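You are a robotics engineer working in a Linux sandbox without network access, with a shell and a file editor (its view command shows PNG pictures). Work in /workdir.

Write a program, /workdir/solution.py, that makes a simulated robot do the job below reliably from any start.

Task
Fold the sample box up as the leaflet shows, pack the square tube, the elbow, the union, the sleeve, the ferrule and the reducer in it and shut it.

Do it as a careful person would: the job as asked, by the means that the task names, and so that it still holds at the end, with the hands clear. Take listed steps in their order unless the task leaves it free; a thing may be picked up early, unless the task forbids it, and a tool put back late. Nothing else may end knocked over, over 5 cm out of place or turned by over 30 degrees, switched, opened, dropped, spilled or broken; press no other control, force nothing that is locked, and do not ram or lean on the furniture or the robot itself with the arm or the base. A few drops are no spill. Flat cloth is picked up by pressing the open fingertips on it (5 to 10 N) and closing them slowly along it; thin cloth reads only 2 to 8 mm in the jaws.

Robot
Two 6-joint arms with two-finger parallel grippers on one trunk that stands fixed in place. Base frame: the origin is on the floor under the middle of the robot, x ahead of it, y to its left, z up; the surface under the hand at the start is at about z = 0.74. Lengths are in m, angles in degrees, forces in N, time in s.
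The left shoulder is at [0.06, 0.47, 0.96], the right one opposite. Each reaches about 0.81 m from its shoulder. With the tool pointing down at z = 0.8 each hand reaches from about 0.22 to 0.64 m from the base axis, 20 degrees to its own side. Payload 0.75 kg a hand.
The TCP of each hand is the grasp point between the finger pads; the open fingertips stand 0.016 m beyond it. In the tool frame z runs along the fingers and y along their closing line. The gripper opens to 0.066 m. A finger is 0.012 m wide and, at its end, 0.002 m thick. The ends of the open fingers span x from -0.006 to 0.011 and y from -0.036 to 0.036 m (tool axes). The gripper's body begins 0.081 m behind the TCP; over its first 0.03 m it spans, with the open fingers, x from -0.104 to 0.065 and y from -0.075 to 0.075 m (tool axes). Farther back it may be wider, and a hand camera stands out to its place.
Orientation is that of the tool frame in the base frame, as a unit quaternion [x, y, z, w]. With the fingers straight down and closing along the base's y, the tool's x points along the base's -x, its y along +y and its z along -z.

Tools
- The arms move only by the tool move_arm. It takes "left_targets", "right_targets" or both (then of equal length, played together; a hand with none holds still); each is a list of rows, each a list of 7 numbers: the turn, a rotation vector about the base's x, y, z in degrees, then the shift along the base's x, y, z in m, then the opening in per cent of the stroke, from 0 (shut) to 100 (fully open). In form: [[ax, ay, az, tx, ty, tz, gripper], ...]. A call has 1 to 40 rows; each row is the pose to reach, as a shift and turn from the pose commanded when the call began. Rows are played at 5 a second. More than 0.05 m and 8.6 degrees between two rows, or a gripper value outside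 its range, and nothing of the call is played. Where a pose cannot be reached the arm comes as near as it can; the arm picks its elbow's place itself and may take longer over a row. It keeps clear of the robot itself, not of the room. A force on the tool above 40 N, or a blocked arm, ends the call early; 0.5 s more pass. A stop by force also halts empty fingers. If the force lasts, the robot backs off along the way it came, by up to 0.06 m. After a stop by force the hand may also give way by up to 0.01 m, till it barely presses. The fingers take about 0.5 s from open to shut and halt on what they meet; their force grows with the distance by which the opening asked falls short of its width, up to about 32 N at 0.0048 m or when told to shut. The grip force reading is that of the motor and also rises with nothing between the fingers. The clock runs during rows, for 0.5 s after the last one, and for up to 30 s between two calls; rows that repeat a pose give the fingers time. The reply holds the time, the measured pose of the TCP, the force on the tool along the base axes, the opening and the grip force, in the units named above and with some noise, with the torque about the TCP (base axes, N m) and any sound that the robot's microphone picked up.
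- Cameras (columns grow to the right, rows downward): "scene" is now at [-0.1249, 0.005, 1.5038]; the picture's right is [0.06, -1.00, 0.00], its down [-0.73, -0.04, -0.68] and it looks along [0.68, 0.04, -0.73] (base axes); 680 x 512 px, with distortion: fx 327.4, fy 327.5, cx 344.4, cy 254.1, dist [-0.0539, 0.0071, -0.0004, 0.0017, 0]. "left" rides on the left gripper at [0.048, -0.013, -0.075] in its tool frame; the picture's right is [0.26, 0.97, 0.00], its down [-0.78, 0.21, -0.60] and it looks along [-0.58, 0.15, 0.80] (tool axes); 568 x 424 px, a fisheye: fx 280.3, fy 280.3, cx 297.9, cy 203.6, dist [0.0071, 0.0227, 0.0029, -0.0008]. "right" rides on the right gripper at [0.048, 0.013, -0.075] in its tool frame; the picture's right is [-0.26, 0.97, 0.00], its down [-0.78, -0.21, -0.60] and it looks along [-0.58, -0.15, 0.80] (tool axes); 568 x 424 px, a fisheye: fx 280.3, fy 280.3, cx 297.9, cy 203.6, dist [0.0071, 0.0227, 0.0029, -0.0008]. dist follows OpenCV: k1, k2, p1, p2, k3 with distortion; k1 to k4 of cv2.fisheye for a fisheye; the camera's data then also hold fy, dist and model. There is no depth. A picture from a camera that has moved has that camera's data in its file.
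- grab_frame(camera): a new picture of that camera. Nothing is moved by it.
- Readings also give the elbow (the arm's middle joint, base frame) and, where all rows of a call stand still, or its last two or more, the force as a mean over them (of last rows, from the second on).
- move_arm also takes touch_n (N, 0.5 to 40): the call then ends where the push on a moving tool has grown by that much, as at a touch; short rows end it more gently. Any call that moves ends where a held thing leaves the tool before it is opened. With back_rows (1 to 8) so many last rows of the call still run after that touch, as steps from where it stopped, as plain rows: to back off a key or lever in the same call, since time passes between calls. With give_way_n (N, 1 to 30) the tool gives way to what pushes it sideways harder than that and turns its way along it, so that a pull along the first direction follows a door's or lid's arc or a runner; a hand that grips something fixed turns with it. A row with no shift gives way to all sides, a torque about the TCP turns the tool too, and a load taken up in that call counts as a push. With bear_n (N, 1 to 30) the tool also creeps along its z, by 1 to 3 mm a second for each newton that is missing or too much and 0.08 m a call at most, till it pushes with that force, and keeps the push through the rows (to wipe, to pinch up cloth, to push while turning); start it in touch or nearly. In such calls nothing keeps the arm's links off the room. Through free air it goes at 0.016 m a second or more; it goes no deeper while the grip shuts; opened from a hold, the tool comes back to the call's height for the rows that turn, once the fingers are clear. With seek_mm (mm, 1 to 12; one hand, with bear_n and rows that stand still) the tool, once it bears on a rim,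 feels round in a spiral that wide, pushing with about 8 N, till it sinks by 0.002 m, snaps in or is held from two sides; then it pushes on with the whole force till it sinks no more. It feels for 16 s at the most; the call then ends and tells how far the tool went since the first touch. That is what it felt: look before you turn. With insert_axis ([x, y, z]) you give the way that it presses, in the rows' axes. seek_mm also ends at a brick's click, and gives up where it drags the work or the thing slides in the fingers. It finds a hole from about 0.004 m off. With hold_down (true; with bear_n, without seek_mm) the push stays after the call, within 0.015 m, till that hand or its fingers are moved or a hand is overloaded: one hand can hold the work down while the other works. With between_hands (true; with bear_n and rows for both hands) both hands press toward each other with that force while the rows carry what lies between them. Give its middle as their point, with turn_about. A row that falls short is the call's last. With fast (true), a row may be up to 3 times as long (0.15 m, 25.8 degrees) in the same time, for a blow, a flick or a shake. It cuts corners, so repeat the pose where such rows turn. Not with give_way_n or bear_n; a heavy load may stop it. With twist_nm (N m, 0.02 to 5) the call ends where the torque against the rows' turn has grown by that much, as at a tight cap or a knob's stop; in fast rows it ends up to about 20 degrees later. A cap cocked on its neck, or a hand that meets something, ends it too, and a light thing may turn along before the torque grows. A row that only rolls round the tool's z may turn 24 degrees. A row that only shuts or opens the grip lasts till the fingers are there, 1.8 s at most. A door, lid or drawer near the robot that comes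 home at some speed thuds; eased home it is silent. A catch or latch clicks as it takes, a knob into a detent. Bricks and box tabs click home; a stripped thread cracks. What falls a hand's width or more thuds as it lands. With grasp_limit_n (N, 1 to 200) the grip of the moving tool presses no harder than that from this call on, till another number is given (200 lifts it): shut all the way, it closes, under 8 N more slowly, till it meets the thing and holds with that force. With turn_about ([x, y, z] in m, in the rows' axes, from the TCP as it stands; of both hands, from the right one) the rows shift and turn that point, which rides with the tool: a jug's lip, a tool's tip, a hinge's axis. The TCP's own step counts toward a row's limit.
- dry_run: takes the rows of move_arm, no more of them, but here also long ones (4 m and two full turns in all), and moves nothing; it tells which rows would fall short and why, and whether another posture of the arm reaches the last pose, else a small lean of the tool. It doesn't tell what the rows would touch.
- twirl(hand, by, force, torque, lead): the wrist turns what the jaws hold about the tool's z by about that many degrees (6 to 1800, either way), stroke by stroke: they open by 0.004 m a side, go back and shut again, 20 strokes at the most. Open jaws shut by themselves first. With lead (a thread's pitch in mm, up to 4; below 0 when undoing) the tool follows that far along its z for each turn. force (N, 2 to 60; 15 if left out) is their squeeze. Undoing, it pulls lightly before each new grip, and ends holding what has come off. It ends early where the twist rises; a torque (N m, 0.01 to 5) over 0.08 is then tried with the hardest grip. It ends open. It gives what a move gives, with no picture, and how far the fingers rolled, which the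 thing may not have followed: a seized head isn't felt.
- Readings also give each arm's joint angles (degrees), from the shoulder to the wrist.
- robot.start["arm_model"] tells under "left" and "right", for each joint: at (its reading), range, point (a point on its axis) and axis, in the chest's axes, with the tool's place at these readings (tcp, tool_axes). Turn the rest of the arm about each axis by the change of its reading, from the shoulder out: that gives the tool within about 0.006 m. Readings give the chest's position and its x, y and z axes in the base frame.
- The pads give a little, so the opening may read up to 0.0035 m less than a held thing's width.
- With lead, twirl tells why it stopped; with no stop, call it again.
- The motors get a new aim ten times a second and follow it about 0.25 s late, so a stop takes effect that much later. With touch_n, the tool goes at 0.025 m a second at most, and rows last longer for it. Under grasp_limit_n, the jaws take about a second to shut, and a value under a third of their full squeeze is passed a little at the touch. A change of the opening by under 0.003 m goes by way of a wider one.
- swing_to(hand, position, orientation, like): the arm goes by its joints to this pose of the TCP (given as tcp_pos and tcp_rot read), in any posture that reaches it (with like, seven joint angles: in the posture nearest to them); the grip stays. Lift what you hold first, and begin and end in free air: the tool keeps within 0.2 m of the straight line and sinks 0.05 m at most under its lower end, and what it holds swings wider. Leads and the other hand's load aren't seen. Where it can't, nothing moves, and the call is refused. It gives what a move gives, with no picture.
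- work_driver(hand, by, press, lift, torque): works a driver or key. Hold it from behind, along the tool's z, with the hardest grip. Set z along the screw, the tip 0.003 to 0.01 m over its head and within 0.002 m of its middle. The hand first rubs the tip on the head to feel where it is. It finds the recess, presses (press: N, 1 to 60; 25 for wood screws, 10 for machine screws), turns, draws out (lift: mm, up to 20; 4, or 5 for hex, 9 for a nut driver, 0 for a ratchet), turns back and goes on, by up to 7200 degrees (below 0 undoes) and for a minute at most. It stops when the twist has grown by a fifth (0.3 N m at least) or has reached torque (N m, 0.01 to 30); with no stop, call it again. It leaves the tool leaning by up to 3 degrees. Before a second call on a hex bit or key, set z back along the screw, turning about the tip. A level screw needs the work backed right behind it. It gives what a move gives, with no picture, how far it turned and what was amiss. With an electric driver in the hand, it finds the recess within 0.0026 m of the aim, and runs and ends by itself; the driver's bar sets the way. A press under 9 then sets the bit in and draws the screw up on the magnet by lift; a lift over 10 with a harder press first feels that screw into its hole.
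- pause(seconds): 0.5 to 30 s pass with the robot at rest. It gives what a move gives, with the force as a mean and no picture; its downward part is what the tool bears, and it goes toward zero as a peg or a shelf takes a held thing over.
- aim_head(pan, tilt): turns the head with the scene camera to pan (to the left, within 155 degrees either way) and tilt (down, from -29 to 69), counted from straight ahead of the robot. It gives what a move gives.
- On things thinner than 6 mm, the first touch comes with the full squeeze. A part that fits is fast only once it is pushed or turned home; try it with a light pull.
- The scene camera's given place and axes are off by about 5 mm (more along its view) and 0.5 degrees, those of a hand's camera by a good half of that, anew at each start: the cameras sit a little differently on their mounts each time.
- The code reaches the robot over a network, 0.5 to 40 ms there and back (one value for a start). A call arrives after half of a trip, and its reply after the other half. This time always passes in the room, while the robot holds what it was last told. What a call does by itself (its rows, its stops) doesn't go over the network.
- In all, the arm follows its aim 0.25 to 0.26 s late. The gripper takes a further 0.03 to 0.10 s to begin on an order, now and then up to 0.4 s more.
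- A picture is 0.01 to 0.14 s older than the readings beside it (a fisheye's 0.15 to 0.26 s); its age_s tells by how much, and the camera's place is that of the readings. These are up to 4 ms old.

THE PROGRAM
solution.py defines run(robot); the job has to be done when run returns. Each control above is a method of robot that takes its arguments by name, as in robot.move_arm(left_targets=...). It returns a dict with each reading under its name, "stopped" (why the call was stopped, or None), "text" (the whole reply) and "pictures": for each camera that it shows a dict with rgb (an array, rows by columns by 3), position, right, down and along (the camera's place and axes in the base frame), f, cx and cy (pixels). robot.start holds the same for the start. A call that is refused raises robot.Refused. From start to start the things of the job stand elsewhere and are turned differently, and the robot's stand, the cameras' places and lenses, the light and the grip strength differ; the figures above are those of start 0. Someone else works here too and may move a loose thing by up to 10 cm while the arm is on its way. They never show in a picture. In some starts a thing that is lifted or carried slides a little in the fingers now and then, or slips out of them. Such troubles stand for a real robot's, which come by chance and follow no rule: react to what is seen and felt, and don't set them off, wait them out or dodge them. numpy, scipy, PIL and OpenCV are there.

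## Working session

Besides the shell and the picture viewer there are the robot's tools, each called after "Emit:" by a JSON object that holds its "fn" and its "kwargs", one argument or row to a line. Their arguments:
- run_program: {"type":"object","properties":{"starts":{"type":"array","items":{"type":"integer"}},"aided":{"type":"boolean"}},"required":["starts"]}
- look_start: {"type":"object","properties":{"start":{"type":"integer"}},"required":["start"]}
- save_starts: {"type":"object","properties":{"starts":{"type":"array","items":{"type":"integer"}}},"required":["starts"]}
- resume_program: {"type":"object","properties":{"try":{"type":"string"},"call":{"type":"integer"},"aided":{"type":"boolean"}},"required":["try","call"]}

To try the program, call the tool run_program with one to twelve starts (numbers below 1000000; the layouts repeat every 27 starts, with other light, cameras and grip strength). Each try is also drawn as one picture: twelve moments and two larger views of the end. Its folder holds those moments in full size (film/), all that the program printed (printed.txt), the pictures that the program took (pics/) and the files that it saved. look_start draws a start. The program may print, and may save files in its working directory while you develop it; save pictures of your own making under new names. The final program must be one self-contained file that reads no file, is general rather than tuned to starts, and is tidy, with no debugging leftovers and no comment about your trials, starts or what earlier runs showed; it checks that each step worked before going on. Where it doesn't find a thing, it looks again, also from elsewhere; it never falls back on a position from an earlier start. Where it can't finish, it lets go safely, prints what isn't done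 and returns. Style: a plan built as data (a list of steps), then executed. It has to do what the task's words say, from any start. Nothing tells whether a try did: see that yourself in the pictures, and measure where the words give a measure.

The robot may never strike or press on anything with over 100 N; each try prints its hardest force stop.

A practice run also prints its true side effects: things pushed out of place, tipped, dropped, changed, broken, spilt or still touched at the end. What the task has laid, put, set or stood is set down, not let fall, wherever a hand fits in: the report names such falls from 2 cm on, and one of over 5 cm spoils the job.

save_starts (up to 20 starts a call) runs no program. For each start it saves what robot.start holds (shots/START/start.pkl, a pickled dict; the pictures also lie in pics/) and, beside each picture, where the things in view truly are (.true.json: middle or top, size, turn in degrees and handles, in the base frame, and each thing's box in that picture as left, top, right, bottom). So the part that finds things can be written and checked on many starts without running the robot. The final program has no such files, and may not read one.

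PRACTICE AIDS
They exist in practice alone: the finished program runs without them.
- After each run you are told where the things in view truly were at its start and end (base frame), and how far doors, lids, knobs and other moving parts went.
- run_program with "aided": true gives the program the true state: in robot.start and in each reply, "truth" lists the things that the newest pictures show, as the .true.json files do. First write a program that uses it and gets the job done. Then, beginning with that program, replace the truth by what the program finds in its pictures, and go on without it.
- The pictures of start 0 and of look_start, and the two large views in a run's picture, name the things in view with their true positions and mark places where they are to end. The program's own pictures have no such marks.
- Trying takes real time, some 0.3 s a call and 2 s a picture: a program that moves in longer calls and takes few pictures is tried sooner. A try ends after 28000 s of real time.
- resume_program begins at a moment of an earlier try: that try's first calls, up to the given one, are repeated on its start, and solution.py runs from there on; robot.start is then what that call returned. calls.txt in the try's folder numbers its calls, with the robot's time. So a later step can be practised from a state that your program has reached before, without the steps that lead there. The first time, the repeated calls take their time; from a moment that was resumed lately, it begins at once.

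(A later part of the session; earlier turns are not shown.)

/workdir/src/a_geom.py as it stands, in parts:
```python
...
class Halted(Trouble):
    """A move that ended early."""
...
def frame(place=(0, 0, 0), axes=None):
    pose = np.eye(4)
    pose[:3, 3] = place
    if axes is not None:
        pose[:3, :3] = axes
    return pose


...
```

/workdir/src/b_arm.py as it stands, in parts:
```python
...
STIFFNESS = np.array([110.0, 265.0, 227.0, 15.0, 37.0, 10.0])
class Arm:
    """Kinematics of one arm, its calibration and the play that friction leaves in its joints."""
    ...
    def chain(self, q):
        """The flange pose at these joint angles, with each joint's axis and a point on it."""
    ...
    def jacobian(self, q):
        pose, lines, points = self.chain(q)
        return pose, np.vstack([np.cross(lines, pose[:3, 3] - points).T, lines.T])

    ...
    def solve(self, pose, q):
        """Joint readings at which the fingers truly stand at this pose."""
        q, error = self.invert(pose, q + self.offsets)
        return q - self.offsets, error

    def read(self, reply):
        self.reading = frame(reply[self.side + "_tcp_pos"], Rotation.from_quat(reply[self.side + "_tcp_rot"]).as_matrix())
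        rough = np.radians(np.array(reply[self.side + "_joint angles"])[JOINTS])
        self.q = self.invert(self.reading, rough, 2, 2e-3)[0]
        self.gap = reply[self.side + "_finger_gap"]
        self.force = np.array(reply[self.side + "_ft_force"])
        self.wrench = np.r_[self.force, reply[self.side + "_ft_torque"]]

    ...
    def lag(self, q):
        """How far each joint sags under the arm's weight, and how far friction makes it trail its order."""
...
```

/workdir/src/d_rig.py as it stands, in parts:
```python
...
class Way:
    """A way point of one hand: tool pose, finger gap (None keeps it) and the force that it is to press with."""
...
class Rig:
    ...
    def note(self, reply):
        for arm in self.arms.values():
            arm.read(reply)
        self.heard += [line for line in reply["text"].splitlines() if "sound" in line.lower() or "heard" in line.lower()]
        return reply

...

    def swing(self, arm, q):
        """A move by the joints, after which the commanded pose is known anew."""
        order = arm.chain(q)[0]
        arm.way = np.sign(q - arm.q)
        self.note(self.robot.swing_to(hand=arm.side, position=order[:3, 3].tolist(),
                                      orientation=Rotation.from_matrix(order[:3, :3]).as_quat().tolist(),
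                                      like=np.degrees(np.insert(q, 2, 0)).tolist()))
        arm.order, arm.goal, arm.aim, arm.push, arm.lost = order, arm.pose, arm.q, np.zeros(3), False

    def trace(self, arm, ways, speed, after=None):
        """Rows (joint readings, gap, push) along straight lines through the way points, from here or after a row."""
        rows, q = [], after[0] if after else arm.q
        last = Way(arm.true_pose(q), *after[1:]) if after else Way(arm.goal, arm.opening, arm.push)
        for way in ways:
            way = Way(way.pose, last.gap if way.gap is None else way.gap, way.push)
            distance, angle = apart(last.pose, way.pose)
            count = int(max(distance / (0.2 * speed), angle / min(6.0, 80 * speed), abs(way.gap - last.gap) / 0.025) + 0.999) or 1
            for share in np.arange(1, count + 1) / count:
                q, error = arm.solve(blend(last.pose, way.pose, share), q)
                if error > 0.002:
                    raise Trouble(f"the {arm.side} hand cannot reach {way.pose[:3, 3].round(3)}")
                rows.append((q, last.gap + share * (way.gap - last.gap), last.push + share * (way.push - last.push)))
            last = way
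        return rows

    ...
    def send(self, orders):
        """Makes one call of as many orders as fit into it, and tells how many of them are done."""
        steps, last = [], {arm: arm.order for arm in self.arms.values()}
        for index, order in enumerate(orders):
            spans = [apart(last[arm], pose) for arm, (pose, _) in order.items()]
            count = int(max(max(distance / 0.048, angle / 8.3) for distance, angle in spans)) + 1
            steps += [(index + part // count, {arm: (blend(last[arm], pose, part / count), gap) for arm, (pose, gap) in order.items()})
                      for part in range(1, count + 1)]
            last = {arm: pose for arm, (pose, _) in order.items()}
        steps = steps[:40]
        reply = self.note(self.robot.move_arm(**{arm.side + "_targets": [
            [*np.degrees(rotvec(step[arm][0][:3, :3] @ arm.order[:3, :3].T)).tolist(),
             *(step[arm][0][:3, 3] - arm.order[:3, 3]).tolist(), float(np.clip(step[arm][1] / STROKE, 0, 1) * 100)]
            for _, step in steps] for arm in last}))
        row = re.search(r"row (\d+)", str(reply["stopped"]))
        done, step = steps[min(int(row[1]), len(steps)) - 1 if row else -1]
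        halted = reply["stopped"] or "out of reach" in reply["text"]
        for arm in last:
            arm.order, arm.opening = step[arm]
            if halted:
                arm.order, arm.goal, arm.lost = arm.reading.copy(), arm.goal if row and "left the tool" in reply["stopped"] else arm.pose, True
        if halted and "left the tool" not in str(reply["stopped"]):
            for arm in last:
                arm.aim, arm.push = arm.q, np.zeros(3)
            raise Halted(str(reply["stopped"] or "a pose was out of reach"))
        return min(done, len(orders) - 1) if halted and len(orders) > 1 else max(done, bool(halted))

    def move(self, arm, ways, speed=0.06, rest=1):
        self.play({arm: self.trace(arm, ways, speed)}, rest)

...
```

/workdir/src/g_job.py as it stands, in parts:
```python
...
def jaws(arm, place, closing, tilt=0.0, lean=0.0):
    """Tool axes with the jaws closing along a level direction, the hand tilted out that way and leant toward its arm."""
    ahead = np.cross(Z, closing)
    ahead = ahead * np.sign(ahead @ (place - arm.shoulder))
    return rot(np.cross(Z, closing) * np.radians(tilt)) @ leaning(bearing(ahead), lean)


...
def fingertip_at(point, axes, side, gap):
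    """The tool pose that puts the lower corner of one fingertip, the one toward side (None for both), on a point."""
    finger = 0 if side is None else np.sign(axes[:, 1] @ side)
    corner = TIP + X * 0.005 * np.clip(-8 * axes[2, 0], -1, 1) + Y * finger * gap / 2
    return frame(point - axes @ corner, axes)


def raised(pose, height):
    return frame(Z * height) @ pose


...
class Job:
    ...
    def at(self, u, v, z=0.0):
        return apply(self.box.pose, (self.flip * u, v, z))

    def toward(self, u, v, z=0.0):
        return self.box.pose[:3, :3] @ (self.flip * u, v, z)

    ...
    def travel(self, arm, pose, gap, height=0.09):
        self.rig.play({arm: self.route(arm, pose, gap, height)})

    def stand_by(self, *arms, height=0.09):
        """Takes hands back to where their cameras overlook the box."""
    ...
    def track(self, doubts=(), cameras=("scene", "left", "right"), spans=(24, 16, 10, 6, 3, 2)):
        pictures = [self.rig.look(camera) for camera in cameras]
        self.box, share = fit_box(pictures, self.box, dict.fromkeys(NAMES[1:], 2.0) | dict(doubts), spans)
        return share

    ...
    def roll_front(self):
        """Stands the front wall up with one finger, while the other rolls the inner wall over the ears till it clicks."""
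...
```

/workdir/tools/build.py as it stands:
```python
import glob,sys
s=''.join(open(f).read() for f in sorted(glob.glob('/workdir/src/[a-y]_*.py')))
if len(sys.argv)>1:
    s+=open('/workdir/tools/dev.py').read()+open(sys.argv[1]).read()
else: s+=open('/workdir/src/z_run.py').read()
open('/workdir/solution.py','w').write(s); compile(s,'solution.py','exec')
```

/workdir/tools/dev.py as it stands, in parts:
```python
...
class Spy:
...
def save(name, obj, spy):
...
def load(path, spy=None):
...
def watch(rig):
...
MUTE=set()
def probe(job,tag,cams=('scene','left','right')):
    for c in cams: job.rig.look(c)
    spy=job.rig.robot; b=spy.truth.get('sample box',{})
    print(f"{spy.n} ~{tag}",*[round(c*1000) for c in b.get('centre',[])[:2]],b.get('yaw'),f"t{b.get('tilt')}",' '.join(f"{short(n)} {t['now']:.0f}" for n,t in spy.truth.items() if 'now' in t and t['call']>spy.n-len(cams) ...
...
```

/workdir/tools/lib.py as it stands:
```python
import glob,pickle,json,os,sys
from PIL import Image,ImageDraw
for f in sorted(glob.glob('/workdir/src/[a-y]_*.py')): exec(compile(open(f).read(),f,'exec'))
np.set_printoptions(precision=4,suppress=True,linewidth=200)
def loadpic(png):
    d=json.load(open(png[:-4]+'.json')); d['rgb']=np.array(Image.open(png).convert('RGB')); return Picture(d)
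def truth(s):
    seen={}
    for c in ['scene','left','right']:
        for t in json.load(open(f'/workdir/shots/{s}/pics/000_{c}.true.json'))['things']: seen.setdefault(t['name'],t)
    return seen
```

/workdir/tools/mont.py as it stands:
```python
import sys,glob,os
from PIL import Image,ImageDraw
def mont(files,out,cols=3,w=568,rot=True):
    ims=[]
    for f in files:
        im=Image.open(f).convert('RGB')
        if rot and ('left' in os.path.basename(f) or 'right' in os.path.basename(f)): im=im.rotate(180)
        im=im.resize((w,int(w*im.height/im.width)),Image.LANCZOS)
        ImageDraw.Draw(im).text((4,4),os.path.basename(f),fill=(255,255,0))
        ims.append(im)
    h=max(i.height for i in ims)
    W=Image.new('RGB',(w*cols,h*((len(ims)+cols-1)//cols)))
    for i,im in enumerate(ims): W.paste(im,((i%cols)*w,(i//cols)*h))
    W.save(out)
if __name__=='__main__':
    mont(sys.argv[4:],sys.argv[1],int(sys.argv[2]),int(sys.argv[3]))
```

Emit:
{"fn": "resume_program", "kwargs": {
  "try": "runs/034_start12",
  "call": 172,
  "aided": true
}}

```text
start 12: the program ran to its end; ended at 300 s after 42 calls; force stops 0; side effects: sample box is still touched; picture: runs/035_start12/film.png
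truly, at the start (base frame, m): sample box middle [0.409, 0.037, 0.741], turned -180.0 degrees; square tube middle [0.642, 0.426, 0.75], turned 44.0 degrees; sample box inside top [0.409, 0.036, 0.742], turned -180.0 degrees; elbow middle [0.422, 0.386, 0.752], turned -74.0 degrees; union middle [0.674, 0.343, 0.755], turned -92.0 degrees; sleeve middle [0.631, -0.371, 0.75], turned 3.0 degrees; ferrule middle [0.408, -0.326, 0.751], turned -142.0 degrees; reducer middle [0.309, -0.344, 0.755], turned -159.0 degrees; sample box inner wall middle [0.408, 0.198, 0.741], turned to -0.0 degrees (shut 90.0, open 0.0); sample box wall top middle [0.408, 0.169, 0.741], turned to -0.0 degrees (shut 90.0, open 0.0); sample box front wall middle [0.408, 0.139, 0.741], turned to -0.0 degrees (shut 90.0, open 0.0); sample box right lid wing middle [0.292, -0.167, 0.741], turned to 0.0 degrees (shut 90.0, open 0.0); sample box right front ear middle [0.281, 0.138, 0.741], turned to -0.0 degrees (shut 90.0, open 0.0); sample box right back ear middle [0.282, -0.064, 0.741], turned to 0.0 degrees (shut 90.0, open 0.0); sample box lid middle [0.41, -0.162, 0.741], turned to 0.0 degrees (shut 90.0, open 0.0); sample box back wall middle [0.41, -0.064, 0.741], turned to -0.0 degrees (shut 90.0, open 0.0)
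truly, at the end (base frame, m): sample box middle [0.406, 0.005, 0.741], turned 178.0 degrees; square tube middle [0.642, 0.426, 0.75], turned 44.0 degrees; sample box inside top [0.406, 0.004, 0.742], turned 178.0 degrees; elbow middle [0.422, 0.386, 0.752], turned -74.0 degrees; union middle [0.674, 0.343, 0.755], turned -92.0 degrees; sleeve middle [0.631, -0.371, 0.75], turned 3.0 degrees; ferrule middle [0.405, -0.337, 0.751], turned -127.0 degrees; reducer middle [0.309, -0.344, 0.755], turned -159.0 degrees; sample box back wall middle [0.403, -0.096, 0.741], turned to 0.2 degrees (shut 90.0, open 0.0); sample box right back ear middle [0.33, -0.064, 0.769], turned to 91.6 degrees (shut 90.0, open 0.0); sample box left back ear middle [0.479, -0.068, 0.77], turned to 91.3 degrees (shut 90.0, open 0.0); sample box right side middle [0.303, 0.008, 0.768], turned to 86.4 degrees (shut 90.0, open 0.0); sample box left side middle [0.51, 0.002, 0.768], turned to 84.2 degrees (shut 90.0, open 0.0); sample box wall top middle [0.409, 0.113, 0.785], turned to 68.4 degrees (shut 90.0, open 0.0); sample box inner wall middle [0.408, 0.086, 0.796], turned to 41.5 degrees (shut 90.0, open 0.0); sample box front wall middle [0.408, 0.097, 0.762], turned to 50.7 degrees (shut 90.0, open 0.0)
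truly, parts that move: sample box inner wall turns from 90 (shut) to 0 (open) degrees: -0 at the start, -13.2 to 74.2 on the way, 41.5 at the end; sample box wall top turns from 90 (shut) to 0 (open) degrees: -0 at the start, -0 to 158.1 on the way, 68.4 at the end; sample box front wall turns from 90 (shut) to 0 (open) degrees: -0 at the start, -0.4 to 90.5 on the way, 50.7 at the end; sample box right lid wing turns from 90 (shut) to 0 (open) degrees: 0 at the start, 0 to 0.2 on the way, 0.2 at the end; sample box right front ear turns from 90 (shut) to 0 (open) degrees: -0 at the start, -0 to 90.5 on the way, 88.4 at the end; sample box right back ear turns from 90 (shut) to 0 (open) degrees: 0 at the start, 0 to 91.8 on the way, 91.6 at the end; sample box lid turns from 90 (shut) to 0 (open) degrees: 0 at the start, 0 to 0 on the way, 0 at the end; sample box back wall turns from 90 (shut) to 0 (open) degrees: -0 at the start, -0.1 to 1.2 on the way, 0.2 at the end
179 ~[-0.1  0.9  0.7] 404 7 180.0 t0 top 68 front 68 Lfe 92 Rfe 90 l d[-1, -1, -1] F[9, -6, -8] g66
181 ~[-0.1  1.2  0.7] 404 7 180.0 t0 top 68 front 82 Lfe 92 l d[-1, -1, 0] F[-10, 9, 3] g66
183 ~[-0.2  1.5  0.8] 404 7 180.0 t0 top 68 front 85 Lfe 96 l d[0, -1, 0] F[-8, 9, 5] g66
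185 ~[-0.2  1.6  0.6] 404 7 180.0 t0 top 66 front 85 Lfe 94 l d[0, -1, 1] F[2, -1, 4] g53
187 ~[0.1 1.3 0.8] 404 7 180.0 t0 top 87 front 83 Lfe 100 l d[-1, 1, -1] F[-10, 10, 4] g46
189 ~[0.4 0.7 0.6] 404 7 180.0 t0 top 95 front 83 Lfe 100 l d[0, 1, 0] F[-10, 10, 4] g44
191 ~[ 1.1 -0.3 -1.4] 404 7 180.0 t0 inner 9 top 93 front 84 Lfe 101 l d[0, 0, 3] F[-12, 13, 7] g42
193 ~[ 1.9 -1.3 -4.7] 404 7 180.0 t0 inner 19 top 87 front 86 Lfe 101 l d[1, -2, 6] F[-14, 13, 10] g41
195 ~[ 1.9 -1.4 -6.6] 404 7 179.0 t0 inner 66 top 55 front 89 Lfe 101 l d[1, -3, 6] F[-7, 8, 13] g34
  [196 move_arm t=283.2] stopped in row 2 (left hand): the held t ['stopped in row 2 (left hand): the held thing left the tool; the commanded pose is now the measured one']
198 ~[ 1.3 -0.6 -3.7] 404 7 180.0 t0 inner 67 top 82 front 88 Lfe 90 Rfe 90 l d[-1, 2, -5] F[11, -11, -4] g29
200 ~[ 1.5 -1.7 -6.6] 404 7 179.0 t0 inner 50 top 85 front 90 Lfe 90 l d[5, -2, 14] F[7, -6, -7] g23
202 ~[ 1.1 -1.7 -6.7] 405 6 179.0 t0 inner 61 top 91 front 90 Lfe 91 l d[7, -2, 17] F[-7, 11, 4] g14
204 ~[ 0.8 -1.5 -6.8] 406 5 179.0 t0 inner 68 top 96 front 89 Lfe 90 l d[7, -3, 17] F[14, -13, -2] g10
207 ~shut 406 5 179.0 t1 inner 74 top 92 front 89 Lfe 90 l d[8, -4, 20] F[9, -8, -8] g9
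214 track 0.79: box 405 8 179.0 / 406 5 178 t0 | front 52/51 top 62/68 inner 48/42 Rside 87/86 Rfe 91 Rbe 91/92 Lside 84/84 Lfe 93 Lbe 91/91
== saved f after call 214 t=299.9
```

```bash
cd /workdir && cat > tools/resid.py <<'EOF'
exec(open('/workdir/tools/lib.py').read())
run=sys.argv[1]; start=pickle.load(open('shots/12/start.pkl','rb'))
LOG,L=pickle.load(open(f'{run}/log.pkl','rb')); A={k:Arm(start,k) for k in ('left','right')}
np.set_printoptions(precision=2)
for n,d in LOG:
    out=[]
    for s,(qc,q,w) in d.items():
        tau=-A[s].jacobian(q)[1].T@w
        out.append(np.degrees(qc-q-tau/STIFFNESS+A[s].lag(q)[0]))
    print(n,*out)
for n,name,k,r in L:
    if n in(195,196,197,198,199): print(n,name,len(k.get('left_targets',[])),r['time'],r['left_tcp_pos'],[np.round(x[3:],4).tolist() for x in k.get('left_targets',[])])
EOF
python3 tools/resid.py runs/035_start12
```

```text
173 [-0.05  0.64  0.39  0.27 -0.68  0.17] [-0.08  1.15 -0.7   6.9   1.43  0.3 ]
174 [ 0.13  0.44 -0.08  0.54 -0.86 -0.08] [ 0.2   1.13 -0.71  6.84  1.56 -0.04]
175 [ 0.22 -1.24 -0.98  1.02 -6.49 -0.24] [-0.1   1.31 -0.6   6.35  1.41 -0.06]
176 [ 0.02  1.66  0.37 -0.4   4.47  0.27] [-0.28  1.17 -0.73  6.53  1.2  -0.23]
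177 [ 0.02  1.59  0.7  -1.64  4.58 -0.2 ] [ 0.18  1.09 -0.73  6.84  1.65 -0.11]
178 [-0.62 -0.87  0.09  1.41 -3.25 -0.98] [ 0.5   1.28 -0.51  6.33  2.   -0.09]
180 [ 0.69  1.09  0.44 -2.79  2.58  0.53] [ 0.19  1.21 -0.66  6.52  1.55 -0.15]
182 [ 0.41  0.88  0.35 -2.6   2.44  0.2 ] [ 0.02  1.2  -0.62  6.41  1.52  0.03]
184 [-0.09  0.6  -0.27  1.62  0.26 -0.16] [-0.07  1.19 -0.68  6.56  1.4   0.06]
186 [ 0.38  1.22  0.44 -1.86  3.12  0.57] [-0.12  1.19 -0.53  6.79  1.29 -0.02]
188 [ 0.43  1.38  0.38 -1.37  3.71  0.85] [ 0.08  1.25 -0.48  6.47  1.47 -0.35]
190 [ 0.34  1.42  0.54 -1.19  4.35  0.33] [-0.04  1.23 -0.59  6.41  1.63 -0.11]
192 [0.56 1.61 0.28 0.19 4.89 0.47] [ 0.27  1.25 -0.67  6.89  1.79  0.05]
194 [-0.13  1.45 -0.34  0.64  3.31  0.58] [ 0.1   1.15 -0.66  6.67  1.67 -0.21]
196 [ 0.05  1.98  0.39 -0.19 -0.74 -0.22] [ 0.02  1.14  0.23 -0.12  0.07 -0.44]
197 [-0.01  1.61 -0.45 -0.3  -4.06 -0.12] [-0.15  2.07 -0.54  4.82  0.48  0.18]
199 [-0.3   1.16  0.52 -0.62 -2.63 -0.11] [-0.37  1.79 -0.42  4.08  0.63  0.16]
201 [-0.39  3.67  0.83 -1.52  3.4   0.03] [-0.12  1.85 -0.52  4.03  0.96  0.14]
203 [-0.26  0.51 -0.16 -0.34 -6.1  -0.52] [-0.1   1.78 -0.5   4.13  1.08  0.38]
205 [-0.16  0.94  0.61 -0.22 -3.11 -0.42] [-0.09  1.79 -0.5   4.12  1.2   0.2 ]
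208 [-0.34  1.8   1.16 -0.39  0.11 -0.19] [ 0.02  1.99 -0.48  3.9   1.08  0.12]
209 [-0.18  0.67  2.6  -0.02 -0.46  0.06] [-0.    1.96 -0.49  3.81  1.03 -0.03]
211 [-0.11 -0.8  -0.48 -0.06 -3.78 -0.15] [-0.09  1.97 -0.49  3.79  1.    0.31]Traceback (most recent call last):
  File "/workdir/tools/resid.py", line 12, in <module>
    if n in(195,196,197,198,199): print(n,name,len(k.get('left_targets',[])),r['time'],r['left_tcp_pos'],[np.round(x[3:],4).tolist() for x in k.get('left_targets',[])])
                                                                             ~^^^^^^^^
KeyError: 'time'
```

```bash
cd /workdir && ls runs/*/log.pkl; cat > tools/resid.py <<'EOF'
exec(open('/workdir/tools/lib.py').read())
run=sys.argv[1]; start=pickle.load(open('shots/12/start.pkl','rb'))
LOG,L=pickle.load(open(f'{run}/log.pkl','rb')); A={k:Arm(start,k) for k in ('left','right')}
np.set_printoptions(precision=2)
D=[]
for n,d in LOG:
    if n>=196: break
    for s,(qc,q,w) in d.items():
        if s=='right' and n>174: continue
        J=A[s].jacobian(q)[1]; e=qc-q+A[s].lag(q)[0]; D.append((J,e,w))
        print(n,s[0],np.degrees(e),w,-np.linalg.solve(J.T,STIFFNESS*e))
EOF
python3 tools/resid.py runs/035_start12
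```

```text
runs/005_start24/log.pkl
runs/005_start7/log.pkl
runs/006_start7/log.pkl
runs/007_start0/log.pkl
runs/008_start12/log.pkl
runs/009_start12/log.pkl
runs/010_start12/log.pkl
runs/035_start12/log.pkl
173 l [-0.09  1.11  0.78  0.16 -0.48  0.25] [ 1.6  -1.6   4.2   0.21  0.28 -0.01] [ 2.57 -2.7  11.02  0.79  0.8  -0.03]
173 r [-0.41  4.14  1.23 -1.14 -0.54 -1.25] [-0.2   1.8  25.4   0.14  0.33 -0.07] [-15.08 -10.84  44.03  -3.89  -1.82  -1.95]
174 l [-0.12  0.97  0.51 -0.13  0.17  0.26] [ 2.8  -3.6   3.8   0.1   0.26 -0.06] [-1.57  0.96  8.62 -0.29 -0.29 -0.05]
174 r [-0.42  4.13  1.24 -1.13 -0.54 -1.27] [-0.6   2.8  25.3   0.08  0.28 -0.04] [-14.77 -10.52  43.91  -3.94  -1.77  -1.91]
175 l [-0.27 -1.37  0.34  0.06  0.12 -0.25] [ 15.2  -16.7   -7.3    0.15   0.22   0.02] [ 20.3  -21.3   -9.65   4.32   3.9    0.4 ]
176 l [ 0.08  1.38 -0.74  0.02  0.53  0.15] [-10.5   10.5    2.3   -0.26  -0.23   0.04] [-27.26  25.88  11.45  -5.09  -5.58   0.47]
177 l [ 0.35  1.25 -0.52  0.28  0.28 -0.14] [-10.5   12.8    1.3   -0.23  -0.21   0.04] [-22.05  22.45   8.82  -3.87  -4.39   1.11]
178 l [ 0.11 -1.37  0.51  0.95  0.05 -0.68] [ 9.1  -6.1  -7.7   0.21 -0.26  0.18] [ 22.06 -14.03 -13.4    0.68   3.32  -3.04]
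180 l [ 0.34  1.03 -0.47  0.14 -0.2   0.21] [-9.8   8.7   3.2  -0.04  0.15 -0.07] [-16.18  13.16  10.73  -0.41  -2.21   2.1 ]
182 l [ 0.32  1.   -0.4   0.12 -0.28  0.18] [-8.5   9.2   4.7  -0.02  0.24 -0.23] [-14.62  12.22  10.42  -0.33  -1.95   1.85]
184 l [-0.02  1.13  0.22  0.04  0.02  0.08] [ 2.1  -1.1   4.3   0.02  0.23 -0.28] [-6.89  4.61 11.63  0.97 -0.95  0.94]
186 l [ 0.35  1.29 -0.39 -0.35  0.13  0.28] [-9.7   9.7   3.9  -0.11 -0.25  0.18] [-18.76  17.62  10.65  -2.4   -3.34   1.57]
188 l [ 0.34  1.39 -0.53 -0.31  0.18  0.67] [-10.4   10.4    3.8   -0.22  -0.18   0.1 ] [-22.64  22.01  10.9   -3.51  -4.17   1.49]
190 l [ 0.31  1.68 -0.39 -0.28 -0.09  0.44] [-12.1   12.8    6.9   -0.19  -0.11   0.01] [-23.42  23.46  13.44  -3.7   -4.25   1.24]
192 l [ 0.22  2.25 -0.49 -0.52  0.12  0.33] [-13.9   13.2   10.4   -0.33  -0.06   0.03] [-32.1   31.98  17.35  -5.43  -5.99   1.43]
194 l [ 0.01  2.58 -0.34 -0.23  0.28  0.22] [-7.    8.3  13.2   0.04  0.41 -0.03] [-33.88  33.25  20.1   -5.72  -6.48   1.25]
```

```bash
cd /workdir && cat > tools/resid.py <<'EOF'
exec(open('/workdir/tools/lib.py').read())
run=sys.argv[1]; start=pickle.load(open('shots/12/start.pkl','rb'))
LOG,L=pickle.load(open(f'{run}/log.pkl','rb')); A={k:Arm(start,k) for k in ('left','right')}
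np.set_printoptions(precision=2)
D=[]
for n,d in LOG:
    for s,(qc,q,w) in d.items():
        if s=='right' and n not in(173,174,196,197,199): continue
        J=A[s].jacobian(q)[1]; e=qc-q+A[s].lag(q)[0]; D.append((J,e,w,n,s))
G=[d for d in D if d[3]<196 and d[4]=='left']
for name,f in (('tcp',lambda J,w:-J[:3].T@w[:3]),):
    T=np.array([f(J,w) for J,e,w,_,_ in G]); E=np.array([d[1] for d in G]); P=[]
    for j in range(3):
        p=np.polyfit(T[:,j],E[:,j],1); P.append(p); print(name,j,'k',1/p[0],'zero',np.degrees(p[1]),'res',np.degrees(np.std(E[:,j]-np.polyval(p,T[:,j]))))
    for J,e,w,n,s in D: print(n,s[0],np.degrees([e[j]-np.polyval(P[j],f(J,w)[j]) for j in range(3)]),np.degrees(e[3:]),-J[3:].T[3:]@w[3:],-J[:3].T[3:]@w[:3])
EOF
python3 tools/resid.py runs/035_start12
```

```text
tcp 0 k 1112.9926195956048 zero 0.14113315366449308 res 0.20037441437688938
tcp 1 k 196.82741680459623 zero 0.7899199626964365 res 0.8799341960824829
tcp 2 k 450.8477822050341 zero 0.01650855448566386 res 0.23177748096808948
173 l [-0.23 -0.42  0.52] [ 0.16 -0.48  0.25] [-0.02 -0.35  0.01] [-0.01  0.48  0.  ]
173 r [-0.51 -0.73  0.22] [-1.14 -0.54 -1.25] [-0.27 -0.23 -0.27] [-1.83 -1.04  0.  ]
174 l [-0.24 -0.61  0.17] [-0.13  0.17  0.26] [-0.05 -0.26  0.06] [-0.12  0.93  0.  ]
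174 r [-0.5  -0.74  0.22] [-1.13 -0.54 -1.27] [-0.2  -0.2  -0.22] [-1.89 -1.16  0.  ]
175 l [-0.36 -2.06 -0.37] [ 0.06  0.12 -0.25] [-0.05 -0.26 -0.  ] [-0.2   4.53  0.  ]
176 l [-0.06  1.06 -0.15] [0.02 0.53 0.15] [-0.05  0.35 -0.02] [ 0.16 -2.89 -0.  ]
177 l [0.18 1.   0.11] [ 0.28  0.28 -0.14] [-0.04  0.31  0.01] [ 0.54 -3.08 -0.  ]
178 l [-0.09 -1.45  0.3 ] [ 0.95  0.05 -0.68] [0.11 0.36 0.05] [-0.23  1.77 -0.  ]
180 l [ 0.23  0.29 -0.04] [ 0.14 -0.2   0.21] [-0.04 -0.16 -0.06] [ 0.81 -1.63 -0.  ]
182 l [ 0.18 -0.01 -0.06] [ 0.12 -0.28  0.18] [ 0.04 -0.33 -0.  ] [ 0.67 -1.43 -0.  ]
184 l [-0.18 -0.43 -0.07] [0.04 0.02 0.08] [ 0.11 -0.34  0.04] [-0.52  0.18  0.  ]
186 l [0.22 0.49 0.04] [-0.35  0.13  0.28] [-0.04  0.32 -0.05] [ 0.44 -2.26 -0.  ]
188 l [ 0.22  0.67 -0.05] [-0.31  0.18  0.67] [-0.09  0.28 -0.03] [ 0.37 -2.56 -0.  ]
190 l [0.17 0.6  0.08] [-0.28 -0.09  0.44] [-0.06  0.19  0.02] [ 0.3  -3.06 -0.  ]
192 l [ 0.12  0.68 -0.09] [-0.52  0.12  0.33] [-0.19  0.25 -0.02] [ 0.   -3.33 -0.  ]
194 l [-0.15  0.18 -0.39] [-0.23  0.28  0.22] [-0.21 -0.34 -0.06] [-0.02 -1.62 -0.  ]
196 l [-0.14  1.36  0.36] [0.   0.04 0.  ] [0.03 0.12 0.04] [0.02 0.38 0.  ]
196 r [-0.14  0.24  0.27] [ 0.   -0.05  0.  ] [0.13 0.22 0.08] [-0.1 -0.3  0. ]
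197 l [-0.03  0.72 -0.03] [-0.37 -0.02  0.26] [ 0.1  -0.32  0.07] [-0.12  2.93  0.  ]
197 r [-0.57  0.49  0.27] [-1.38 -0.45 -0.16] [-0.04 -0.44 -0.06] [-1.58 -0.16  0.  ]
199 l [-0.19  0.51  0.58] [ 0.01 -0.55 -0.04] [ 0.03 -0.16  0.01] [0.14 1.5  0.  ]
199 r [-0.51  0.12  0.33] [-1.54 -0.53 -0.13] [ 0.01 -0.29 -0.05] [-1.49 -0.45  0.  ]
201 l [0.14 2.92 0.45] [ 0.46 -0.05 -0.09] [ 0.03  0.15 -0.02] [ 0.49 -2.38 -0.  ]
203 l [-0.08 -0.41  0.57] [ 0.35 -0.23 -0.03] [0.14 0.1  0.09] [0.04 3.69 0.  ]
205 l [-0.17  0.26  0.65] [ 0.42 -0.61  0.02] [ 0.06 -0.47  0.08] [0.1  2.09 0.  ]
208 l [-0.29  1.24  0.95] [ 0.26 -0.15 -0.14] [-0.03  0.05  0.01] [ 0.2  -0.21 -0.  ]
209 l [-0.27  0.19  2.39] [ 0.19 -0.56  0.06] [-0.07  0.31  0.  ] [ 0.13 -0.37 -0.  ]
211 l [-0.07 -1.65 -0.11] [ 0.04 -0.3  -0.32] [-0.04 -0.34 -0.03] [ 0.07  2.58 -0.  ]
```

```bash
cd /workdir && python3 - <<'EOF'
p='src/d_rig.py'; s=open(p).read()
a=s.index('        row = re.search('); b=s.index('    def move(self')
new='''        stop, row = str(reply["stopped"]), re.search(r"row (\\d+)", str(reply["stopped"]))
        done, step = steps[min(int(row[1]), len(steps)) - 1 if row else -1]
        for arm in last:
            arm.order, arm.opening = step[arm]
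        if "left the tool" in stop:
            for arm in sorted(last, key=lambda arm: -np.linalg.norm(arm.push)):
                self.command(arm, arm.order, arm.q)
        elif reply["stopped"] or "out of reach" in reply["text"]:
            for arm in last:
                arm.order, arm.goal, arm.aim, arm.push, arm.lost = arm.reading.copy(), arm.pose, arm.q, np.zeros(3), True
            raise Halted(stop if reply["stopped"] else "a pose was out of reach")
        return done

'''
s=s[:a]+new+s[b:]
a=s.index('    def swing(self'); b=s.index('    def trace(self')
new='''    def command(self, arm, order, q):
        """Commands a pose outright. Rows only tell changes, and a stop leaves it unknown what they start from."""
        self.note(self.robot.swing_to(hand=arm.side, position=order[:3, 3].tolist(),
                                      orientation=Rotation.from_matrix(order[:3, :3]).as_quat().tolist(),
                                      like=np.degrees(np.insert(q, 2, 0)).tolist()))
        arm.order, arm.lost = order, False

    def swing(self, arm, q):
        arm.way = np.sign(q - arm.q)
        self.command(arm, arm.chain(q)[0], q)
        arm.goal, arm.aim, arm.push = arm.pose, arm.q, np.zeros(3)

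'''
s=s[:a]+new+s[b:]
open(p,'w').write(s)
EOF
cat > exp/e5.py <<'EOF'
def run(robot):
    spy=Spy(robot); job=load('/workdir/runs/034_start12/e.pkl',spy); watch(job.rig); MUTE.update({'Rbe','Lbe','Rside','Lside'})
    job.roll_front(); save('f',job,spy)
EOF
python3 tools/build.py exp/e5.py
```

```text
(no output)
```

Emit:
{"fn": "resume_program", "kwargs": {
  "try": "runs/034_start12",
  "call": 172,
  "aided": true
}}

```text
start 12: the program ran to its end; ended at 297 s after 39 calls; force stops 0; side effects: sample box is still touched; picture: runs/036_start12/film.png
truly, at the start (base frame, m): sample box middle [0.409, 0.037, 0.741], turned -180.0 degrees; square tube middle [0.642, 0.426, 0.75], turned 44.0 degrees; sample box inside top [0.409, 0.036, 0.742], turned -180.0 degrees; elbow middle [0.422, 0.386, 0.752], turned -74.0 degrees; union middle [0.674, 0.343, 0.755], turned -92.0 degrees; sleeve middle [0.631, -0.371, 0.75], turned 3.0 degrees; ferrule middle [0.408, -0.326, 0.751], turned -142.0 degrees; reducer middle [0.309, -0.344, 0.755], turned -159.0 degrees; sample box inner wall middle [0.408, 0.198, 0.741], turned to -0.0 degrees (shut 90.0, open 0.0); sample box wall top middle [0.408, 0.169, 0.741], turned to -0.0 degrees (shut 90.0, open 0.0); sample box front wall middle [0.408, 0.139, 0.741], turned to -0.0 degrees (shut 90.0, open 0.0); sample box right lid wing middle [0.292, -0.167, 0.741], turned to 0.0 degrees (shut 90.0, open 0.0); sample box right front ear middle [0.281, 0.138, 0.741], turned to -0.0 degrees (shut 90.0, open 0.0); sample box right back ear middle [0.282, -0.064, 0.741], turned to 0.0 degrees (shut 90.0, open 0.0); sample box lid middle [0.41, -0.162, 0.741], turned to 0.0 degrees (shut 90.0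, open 0.0); sample box back wall middle [0.41, -0.064, 0.741], turned to -0.0 degrees (shut 90.0, open 0.0)
truly, at the end (base frame, m): sample box middle [0.404, 0.007, 0.741], turned 180.0 degrees; square tube middle [0.642, 0.426, 0.75], turned 44.0 degrees; sample box inside top [0.404, 0.005, 0.742], turned 180.0 degrees; elbow middle [0.422, 0.386, 0.752], turned -74.0 degrees; union middle [0.674, 0.343, 0.755], turned -92.0 degrees; sleeve middle [0.631, -0.371, 0.75], turned 3.0 degrees; ferrule middle [0.405, -0.337, 0.751], turned -128.0 degrees; reducer middle [0.309, -0.344, 0.755], turned -159.0 degrees; sample box back wall middle [0.403, -0.095, 0.741], turned to 0.3 degrees (shut 90.0, open 0.0); sample box right back ear middle [0.331, -0.064, 0.768], turned to 91.7 degrees (shut 90.0, open 0.0); sample box left back ear middle [0.476, -0.065, 0.768], turned to 91.4 degrees (shut 90.0, open 0.0); sample box right side middle [0.302, 0.007, 0.768], turned to 88.7 degrees (shut 90.0, open 0.0); sample box left side middle [0.506, 0.006, 0.768], turned to 88.6 degrees (shut 90.0, open 0.0); sample box inner wall middle [0.404, 0.076, 0.77], turned to 105.0 degrees (shut 90.0, open 0.0); sample box front wall middle [0.405, 0.081, 0.768], turned to 89.6 degrees (shut 90.0, open 0.0); sample box wall top middle [0.405, 0.079, 0.796], turned to 73.3 degrees (shut 90.0, open 0.0)
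truly, parts that move: sample box inner wall turns from 90 (shut) to 0 (open) degrees: -0 at the start, -0 to 107.4 on the way, 105 at the end; sample box wall top turns from 90 (shut) to 0 (open) degrees: -0 at the start, -0 to 94.8 on the way, 73.3 at the end; sample box front wall turns from 90 (shut) to 0 (open) degrees: -0 at the start, -0 to 90.7 on the way, 89.6 at the end; sample box right lid wing turns from 90 (shut) to 0 (open) degrees: 0 at the start, 0 to 0 on the way, 0 at the end; sample box right front ear turns from 90 (shut) to 0 (open) degrees: -0 at the start, -0 to 90.5 on the way, 89.6 at the end; sample box right back ear turns from 90 (shut) to 0 (open) degrees: 0 at the start, 0 to 91.7 on the way, 91.7 at the end; sample box lid turns from 90 (shut) to 0 (open) degrees: 0 at the start, 0 to 0 on the way, 0 at the end; sample box back wall turns from 90 (shut) to 0 (open) degrees: -0 at the start, -0 to 0.4 on the way, 0.3 at the end
179 ~[-0.4  1.3  1.4] 404 7 180.0 t0 top 68 front 68 Lfe 92 l d[-2, -1, -2] F[10, -7, -8] g66 r d[-1, -4, 1] F[-3, 2, 24] g20
181 ~[0.3 0.7 0.6] 404 7 180.0 t0 top 68 front 82 Lfe 92 l d[-1, -1, 1] F[-10, 9, 3] g66 r d[-1, -4, 0] F[-2, 2, 25] g20
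183 ~[-0.   1.1  0.4] 404 7 180.0 t0 top 68 front 85 Lfe 96 l d[1, -1, 1] F[-8, 8, 4] g66 r d[-1, -4, 0] F[-1, 2, 25] g20
185 ~[-0.1  1.2  0.2] 404 7 179.0 t0 top 66 front 85 Lfe 94 l d[0, -1, 1] F[2, -1, 3] g53 r d[-1, -4, 0] F[-2, 1, 25] g20
187 ~[0.  1.1 0.7] 404 7 179.0 t0 top 88 front 83 Lfe 100 l d[-1, 1, -1] F[-8, 10, 4] g46 r d[-1, -4, 0] F[-1, 2, 24] g20
189 ~[ 0.7  0.3 -0.1] 404 7 179.0 t0 top 95 front 83 Lfe 101 l d[-1, 1, 0] F[-11, 11, 3] g44 r d[-1, -4, 0] F[-2, 2, 25] g20
191 ~[ 1.3 -0.7 -1.9] 404 7 179.0 t0 inner 11 top 93 front 84 Lfe 102 l d[0, 0, 3] F[-14, 16, 8] g42 r d[-1, -4, 0] F[-2, 2, 25] g20
193 ~[ 1.8 -1.2 -4.8] 404 7 179.0 t0 inner 24 top 83 front 85 Lfe 102 l d[1, -2, 6] F[-13, 14, 13] g42 r d[-1, -4, 0] F[-1, 2, 25] g20
195 ~[ 1.8 -1.5 -6.6] 404 7 179.0 t0 inner 58 top 58 front 88 Lfe 102 l d[2, -3, 8] F[-12, 12, 16] g36 r d[-1, -4, 0] F[0, 2, 26] g20
197 ~[ 1.5 -1.3 -6.7] 404 7 179.0 t0 inner 90 top 35 front 91 Lfe 101 l d[2, -4, 10] F[-2, 2, 19] g30 r d[-1, -4, 0] F[-1, 1, 25] g20
199 ~[ 1.3 -1.2 -6.8] 404 6 179.0 t0 inner 106 top 33 front 91 Lfe 96 l d[2, -4, 9] F[2, -1, 19] g24 r d[0, -4, 0] F[-2, 2, 25] g20
201 ~[-0.   0.8 -1.2] 404 6 179.0 t0 inner 88 top 82 front 89 Lfe 90 Rfe 90 l d[-3, 0, -9] F[-5, 3, 4] g16 r d[-1, -4, 0] F[-2, 0, 26] g20
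203 ~[-1.1  3.   3.8] 404 7 180.0 t0 inner 99 top 75 front 89 Lfe 90 Rfe 90 l d[-3, -2, -7] F[13, -18, -6] g10 r d[-1, -4, 1] F[-1, 2, 24] g20
206 ~shut 404 7 180.0 t0 inner 106 top 74 front 90 Lfe 90 Rfe 90 l d[-3, -1, -7] F[4, -4, -7] g6 r d[-1, -4, 1] F[-1, 2, 27] g20
211 track 0.81: box 403 9 -179.9 / 404 7 180 t0 | front 93/90 top 85/73 inner 103/105 Rside 90/89 Rfe 91 Rbe 91/92 Lside 89/89 Lfe 92 Lbe 90/91
== saved f after call 211 t=296.4
```

```bash
cd /workdir && cat > exp/e6.py <<'EOF'
def run(robot):
    spy=Spy(robot); job=load('/workdir/runs/036_start12/f.pkl',spy); watch(job.rig); MUTE.update({'Rbe','Lbe','r'})
    print(job.rig.heard)
    arm=job.front; out=job.toward(0,-1); rig=job.rig
    place=job.at(0.0,-0.0724,0.014); pose=fingertip_at(place,jaws(arm,place,out),None,0)
    job.travel(arm,pose,0.025)
    rig.move(arm,[Way(pose,0)],rest=3); job.probe('pinch',('scene','right'))
    rig.move(arm,[Way(pose,0,-Z*12)],rest=3); job.probe('down',('scene','right'))
    rig.move(arm,[Way(pose,0)]); rig.move(arm,[Way(pose,0.025)],rest=2)
    place=job.at(0.0,-0.0724,0.055); pose=fingertip_at(place,jaws(arm,place,job.toward(1,0)),None,0)
    job.travel(arm,raised(pose,.01),0)
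    rig.move(arm,[Way(pose),Way(pose,0,-Z*12)],.02,rest=3); job.probe('top',('scene','right'))
    rig.move(arm,[Way(raised(pose,.02))]); job.probe('off',('scene','right'))
    place=job.at(0.0,-0.069,0.044); pose=fingertip_at(place,jaws(arm,place,out),None,0)
    job.travel(arm,frame(-out*.008)@pose,0)
    for f in (0,3,6): rig.move(arm,[Way(pose,0,out*f)],.02,rest=2); job.probe(f'pull{f}',('scene','right'))
    job.stand_by(arm,job.rear); job.track()
    print(robot.pause(seconds=1)['text'])
EOF
python3 tools/build.py exp/e6.py
```

```text
(no output)
```

Emit:
{"fn": "resume_program", "kwargs": {
  "try": "runs/036_start12",
  "call": 211,
  "aided": true
}}

```text
start 12: the program ran to its end; ended at 332 s after 31 calls; force stops 0; side effects: none; picture: runs/037_start12/film.png
truly, at the start (base frame, m): sample box middle [0.409, 0.037, 0.741], turned -180.0 degrees; square tube middle [0.642, 0.426, 0.75], turned 44.0 degrees; sample box inside top [0.409, 0.036, 0.742], turned -180.0 degrees; elbow middle [0.422, 0.386, 0.752], turned -74.0 degrees; union middle [0.674, 0.343, 0.755], turned -92.0 degrees; sleeve middle [0.631, -0.371, 0.75], turned 3.0 degrees; ferrule middle [0.408, -0.326, 0.751], turned -142.0 degrees; reducer middle [0.309, -0.344, 0.755], turned -159.0 degrees; sample box inner wall middle [0.408, 0.198, 0.741], turned to -0.0 degrees (shut 90.0, open 0.0); sample box wall top middle [0.408, 0.169, 0.741], turned to -0.0 degrees (shut 90.0, open 0.0); sample box front wall middle [0.408, 0.139, 0.741], turned to -0.0 degrees (shut 90.0, open 0.0); sample box right lid wing middle [0.292, -0.167, 0.741], turned to 0.0 degrees (shut 90.0, open 0.0); sample box right front ear middle [0.281, 0.138, 0.741], turned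 to -0.0 degrees (shut 90.0, open 0.0); sample box right back ear middle [0.282, -0.064, 0.741], turned to 0.0 degrees (shut 90.0, open 0.0); sample box lid middle [0.41, -0.162, 0.741], turned to 0.0 degrees (shut 90.0, open 0.0); sample box back wall middle [0.41, -0.064, 0.741], turned to -0.0 degrees (shut 90.0, open 0.0)
truly, at the end (base frame, m): sample box middle [0.407, 0.018, 0.741], turned 179.0 degrees; square tube middle [0.642, 0.426, 0.75], turned 44.0 degrees; sample box inside top [0.407, 0.017, 0.742], turned 179.0 degrees; elbow middle [0.422, 0.386, 0.752], turned -74.0 degrees; union middle [0.674, 0.343, 0.755], turned -92.0 degrees; sleeve middle [0.631, -0.371, 0.75], turned 3.0 degrees; ferrule middle [0.405, -0.338, 0.751], turned -127.0 degrees; reducer middle [0.309, -0.344, 0.755], turned -159.0 degrees; sample box wall top middle [0.409, 0.094, 0.796], turned to 73.9 degrees (shut 90.0, open 0.0); sample box front wall middle [0.409, 0.095, 0.768], turned to 85.7 degrees (shut 90.0, open 0.0); sample box inner wall middle [0.409, 0.069, 0.783], turned to 50.3 degrees (shut 90.0, open 0.0); sample box lid middle [0.403, -0.182, 0.741], turned to 0.1 degrees (shut 90.0, open 0.0); sample box right side middle [0.306, 0.02, 0.768], turned to 89.3 degrees (shut 90.0, open 0.0); sample box right back ear middle [0.333, -0.052, 0.768], turned to 91.3 degrees (shut 90.0, open 0.0); sample box right lid wing middle [0.284, -0.182, 0.741], turned to 0.2 degrees (shut 90.0, open 0.0); sample box back wall middle [0.405, -0.084, 0.741], turned to -0.1 degrees (shut 90.0, open 0.0)
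truly, parts that move: sample box inner wall turns from 90 (shut) to 0 (open) degrees: -0 at the start, -0 to 101.7 on the way, 50.3 at the end; sample box wall top turns from 90 (shut) to 0 (open) degrees: -0 at the start, -0 to 95.6 on the way, 73.9 at the end; sample box front wall turns from 90 (shut) to 0 (open) degrees: -0 at the start, -0 to 90.7 on the way, 85.7 at the end; sample box right lid wing turns from 90 (shut) to 0 (open) degrees: 0 at the start, 0 to 0.2 on the way, 0.2 at the end; sample box right front ear turns from 90 (shut) to 0 (open) degrees: -0 at the start, -0 to 90.5 on the way, 89.4 at the end; sample box right back ear turns from 90 (shut) to 0 (open) degrees: 0 at the start, 0 to 91.7 on the way, 91.3 at the end; sample box lid turns from 90 (shut) to 0 (open) degrees: 0 at the start, 0 to 0.1 on the way, 0.1 at the end; sample box back wall turns from 90 (shut) to 0 (open) degrees: -0 at the start, -0.3 to 2 on the way, -0.1 at the end
[]
215 ~pinch 405 5 179.0 t0 inner 95 top 78 front 89 Lfe 90 Rfe 90 l d[3, -4, 10] F[3, -3, 9] g10
218 ~down 405 5 179.0 t0 inner 95 top 78 front 89 Lfe 90 Rfe 90 l d[3, -4, 10] F[12, -13, 16] g9
   ! 221 left ['hands 0.004'] ['<module>', 'run', 'travel']
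   ! 222 left ['hands 0.003'] ['<module>', 'run', 'move']
224 ~top 406 6 179.0 t0 inner 51 top 75 front 86 Lfe 89 Rfe 89 Rside 89 l d[0, -8, 12] F[-1, 0, 14] g0
   ! 225 left ['hands 0.004'] ['<module>', 'run', 'move']
227 ~off 406 6 179.0 t0 inner 51 top 74 front 86 Lfe 89 Rfe 89 l d[3, -7, 12] F[0, -1, -6] g0
   ! 228 left ['hands 0.010'] ['<module>', 'run', 'travel']
   ! 229 left ['hands 0.014'] ['<module>', 'run', 'move']
231 ~pull0 406 6 179.0 t0 inner 50 top 72 front 86 Lfe 89 Rfe 89 Rside 89 l d[4, -4, 11] F[12, -14, -4] g0
   ! 232 left ['hands 0.017'] ['<module>', 'run', 'move']
234 ~pull3 406 10 179.0 t0 inner 50 top 72 front 86 Lfe 89 Rfe 89 Rside 89 l d[5, 2, 10] F[-4, 0, 3] g0
   ! 235 left ['hands 0.017'] ['<module>', 'run', 'move']
237 ~pull6 408 13 179.0 t0 inner 52 top 74 front 86 Lfe 89 Rfe 89 Rside 89 l d[7, 5, 9] F[4, -10, 6] g0
241 track 0.83: box 406 20 179.2 / 407 18 179 t0 | front 88/86 top 73/74 inner 50/50 Rside 90/89 Rfe 86/89 Rbe 91/91 Lside 91 Lfe 87/89 Lbe 90
time: 331.5
left_tcp_pos: [0.3572, 0.1576, 0.9018]
left_tcp_rot: [0.677, 0.733, -0.036, 0.047]
left_ft_force: [8.2, -8.8, -1.5]
left_mean force: [8.24, -9.13, -1.48]
left_ft_torque: [0.23, 0.15, -0.03]
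left_finger_gap: 0.0654
left_finger_force: 0.0
left_joint angles: [44.6, 16.4, 0.0, 99.5, 4.7, 58.7, -43.2]
left_elbow: [0.1626, 0.3679, 1.2303]
right_tcp_pos: [0.3635, -0.1741, 0.9337]
right_tcp_rot: [-0.699, 0.71, 0.057, 0.064]
right_ft_force: [8.6, 6.1, -1.2]
right_mean force: [8.51, 7.0, -2.22]
right_ft_torque: [0.23, -0.15, -0.05]
right_finger_gap: 0.0653
right_finger_force: 0.1
right_joint angles: [41.0, 11.9, 0.0, 99.8, 8.0, 61.5, -51.5]
right_elbow: [0.1485, -0.3926, 1.2411]
chest position: [0.0001, 0.0, 0.9602]
chest axes: [[1.0, 0.0, 0.0], [0.0, 1.0, 0.0], [0.0, 0.0, 1.0]]
head pan, tilt: [0.1, 55.1]
```

```bash
cd /workdir && ls runs/036_start12/pics | grep png | tr '\n' ' '; ls runs/008_start12/pics | grep png | tr '\n' ' '; python3 tools/mont.py /tmp/m.png 2 800 $(ls runs/036_start12/pics/*right.png | tail -2) $(ls runs/036_start12/pics/*left.png | tail -1) $(ls runs/008_start12/pics/*left.png | sed -n 4p)
```

```text
209_right.png 217_scene.png 219_scene.png 221_scene.png 223_scene.png 225_scene.png 227_scene.png 229_scene.png 231_scene.png 233_scene.png 235_scene.png 237_scene.png 239_scene.png 241_scene.png 243_scene.png 244_right.png 247_scene.png 248_left.png 249_right.png 000_left.png 000_right.png 000_scene.png 004_scene.png 006_left.png 007_right.png 010_left.png 011_right.png 013_left.png 014_right.png 016_left.png 017_right.png 020_left.png 021_right.png 023_left.png 024_right.png 026_left.png 027_right.png 
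```

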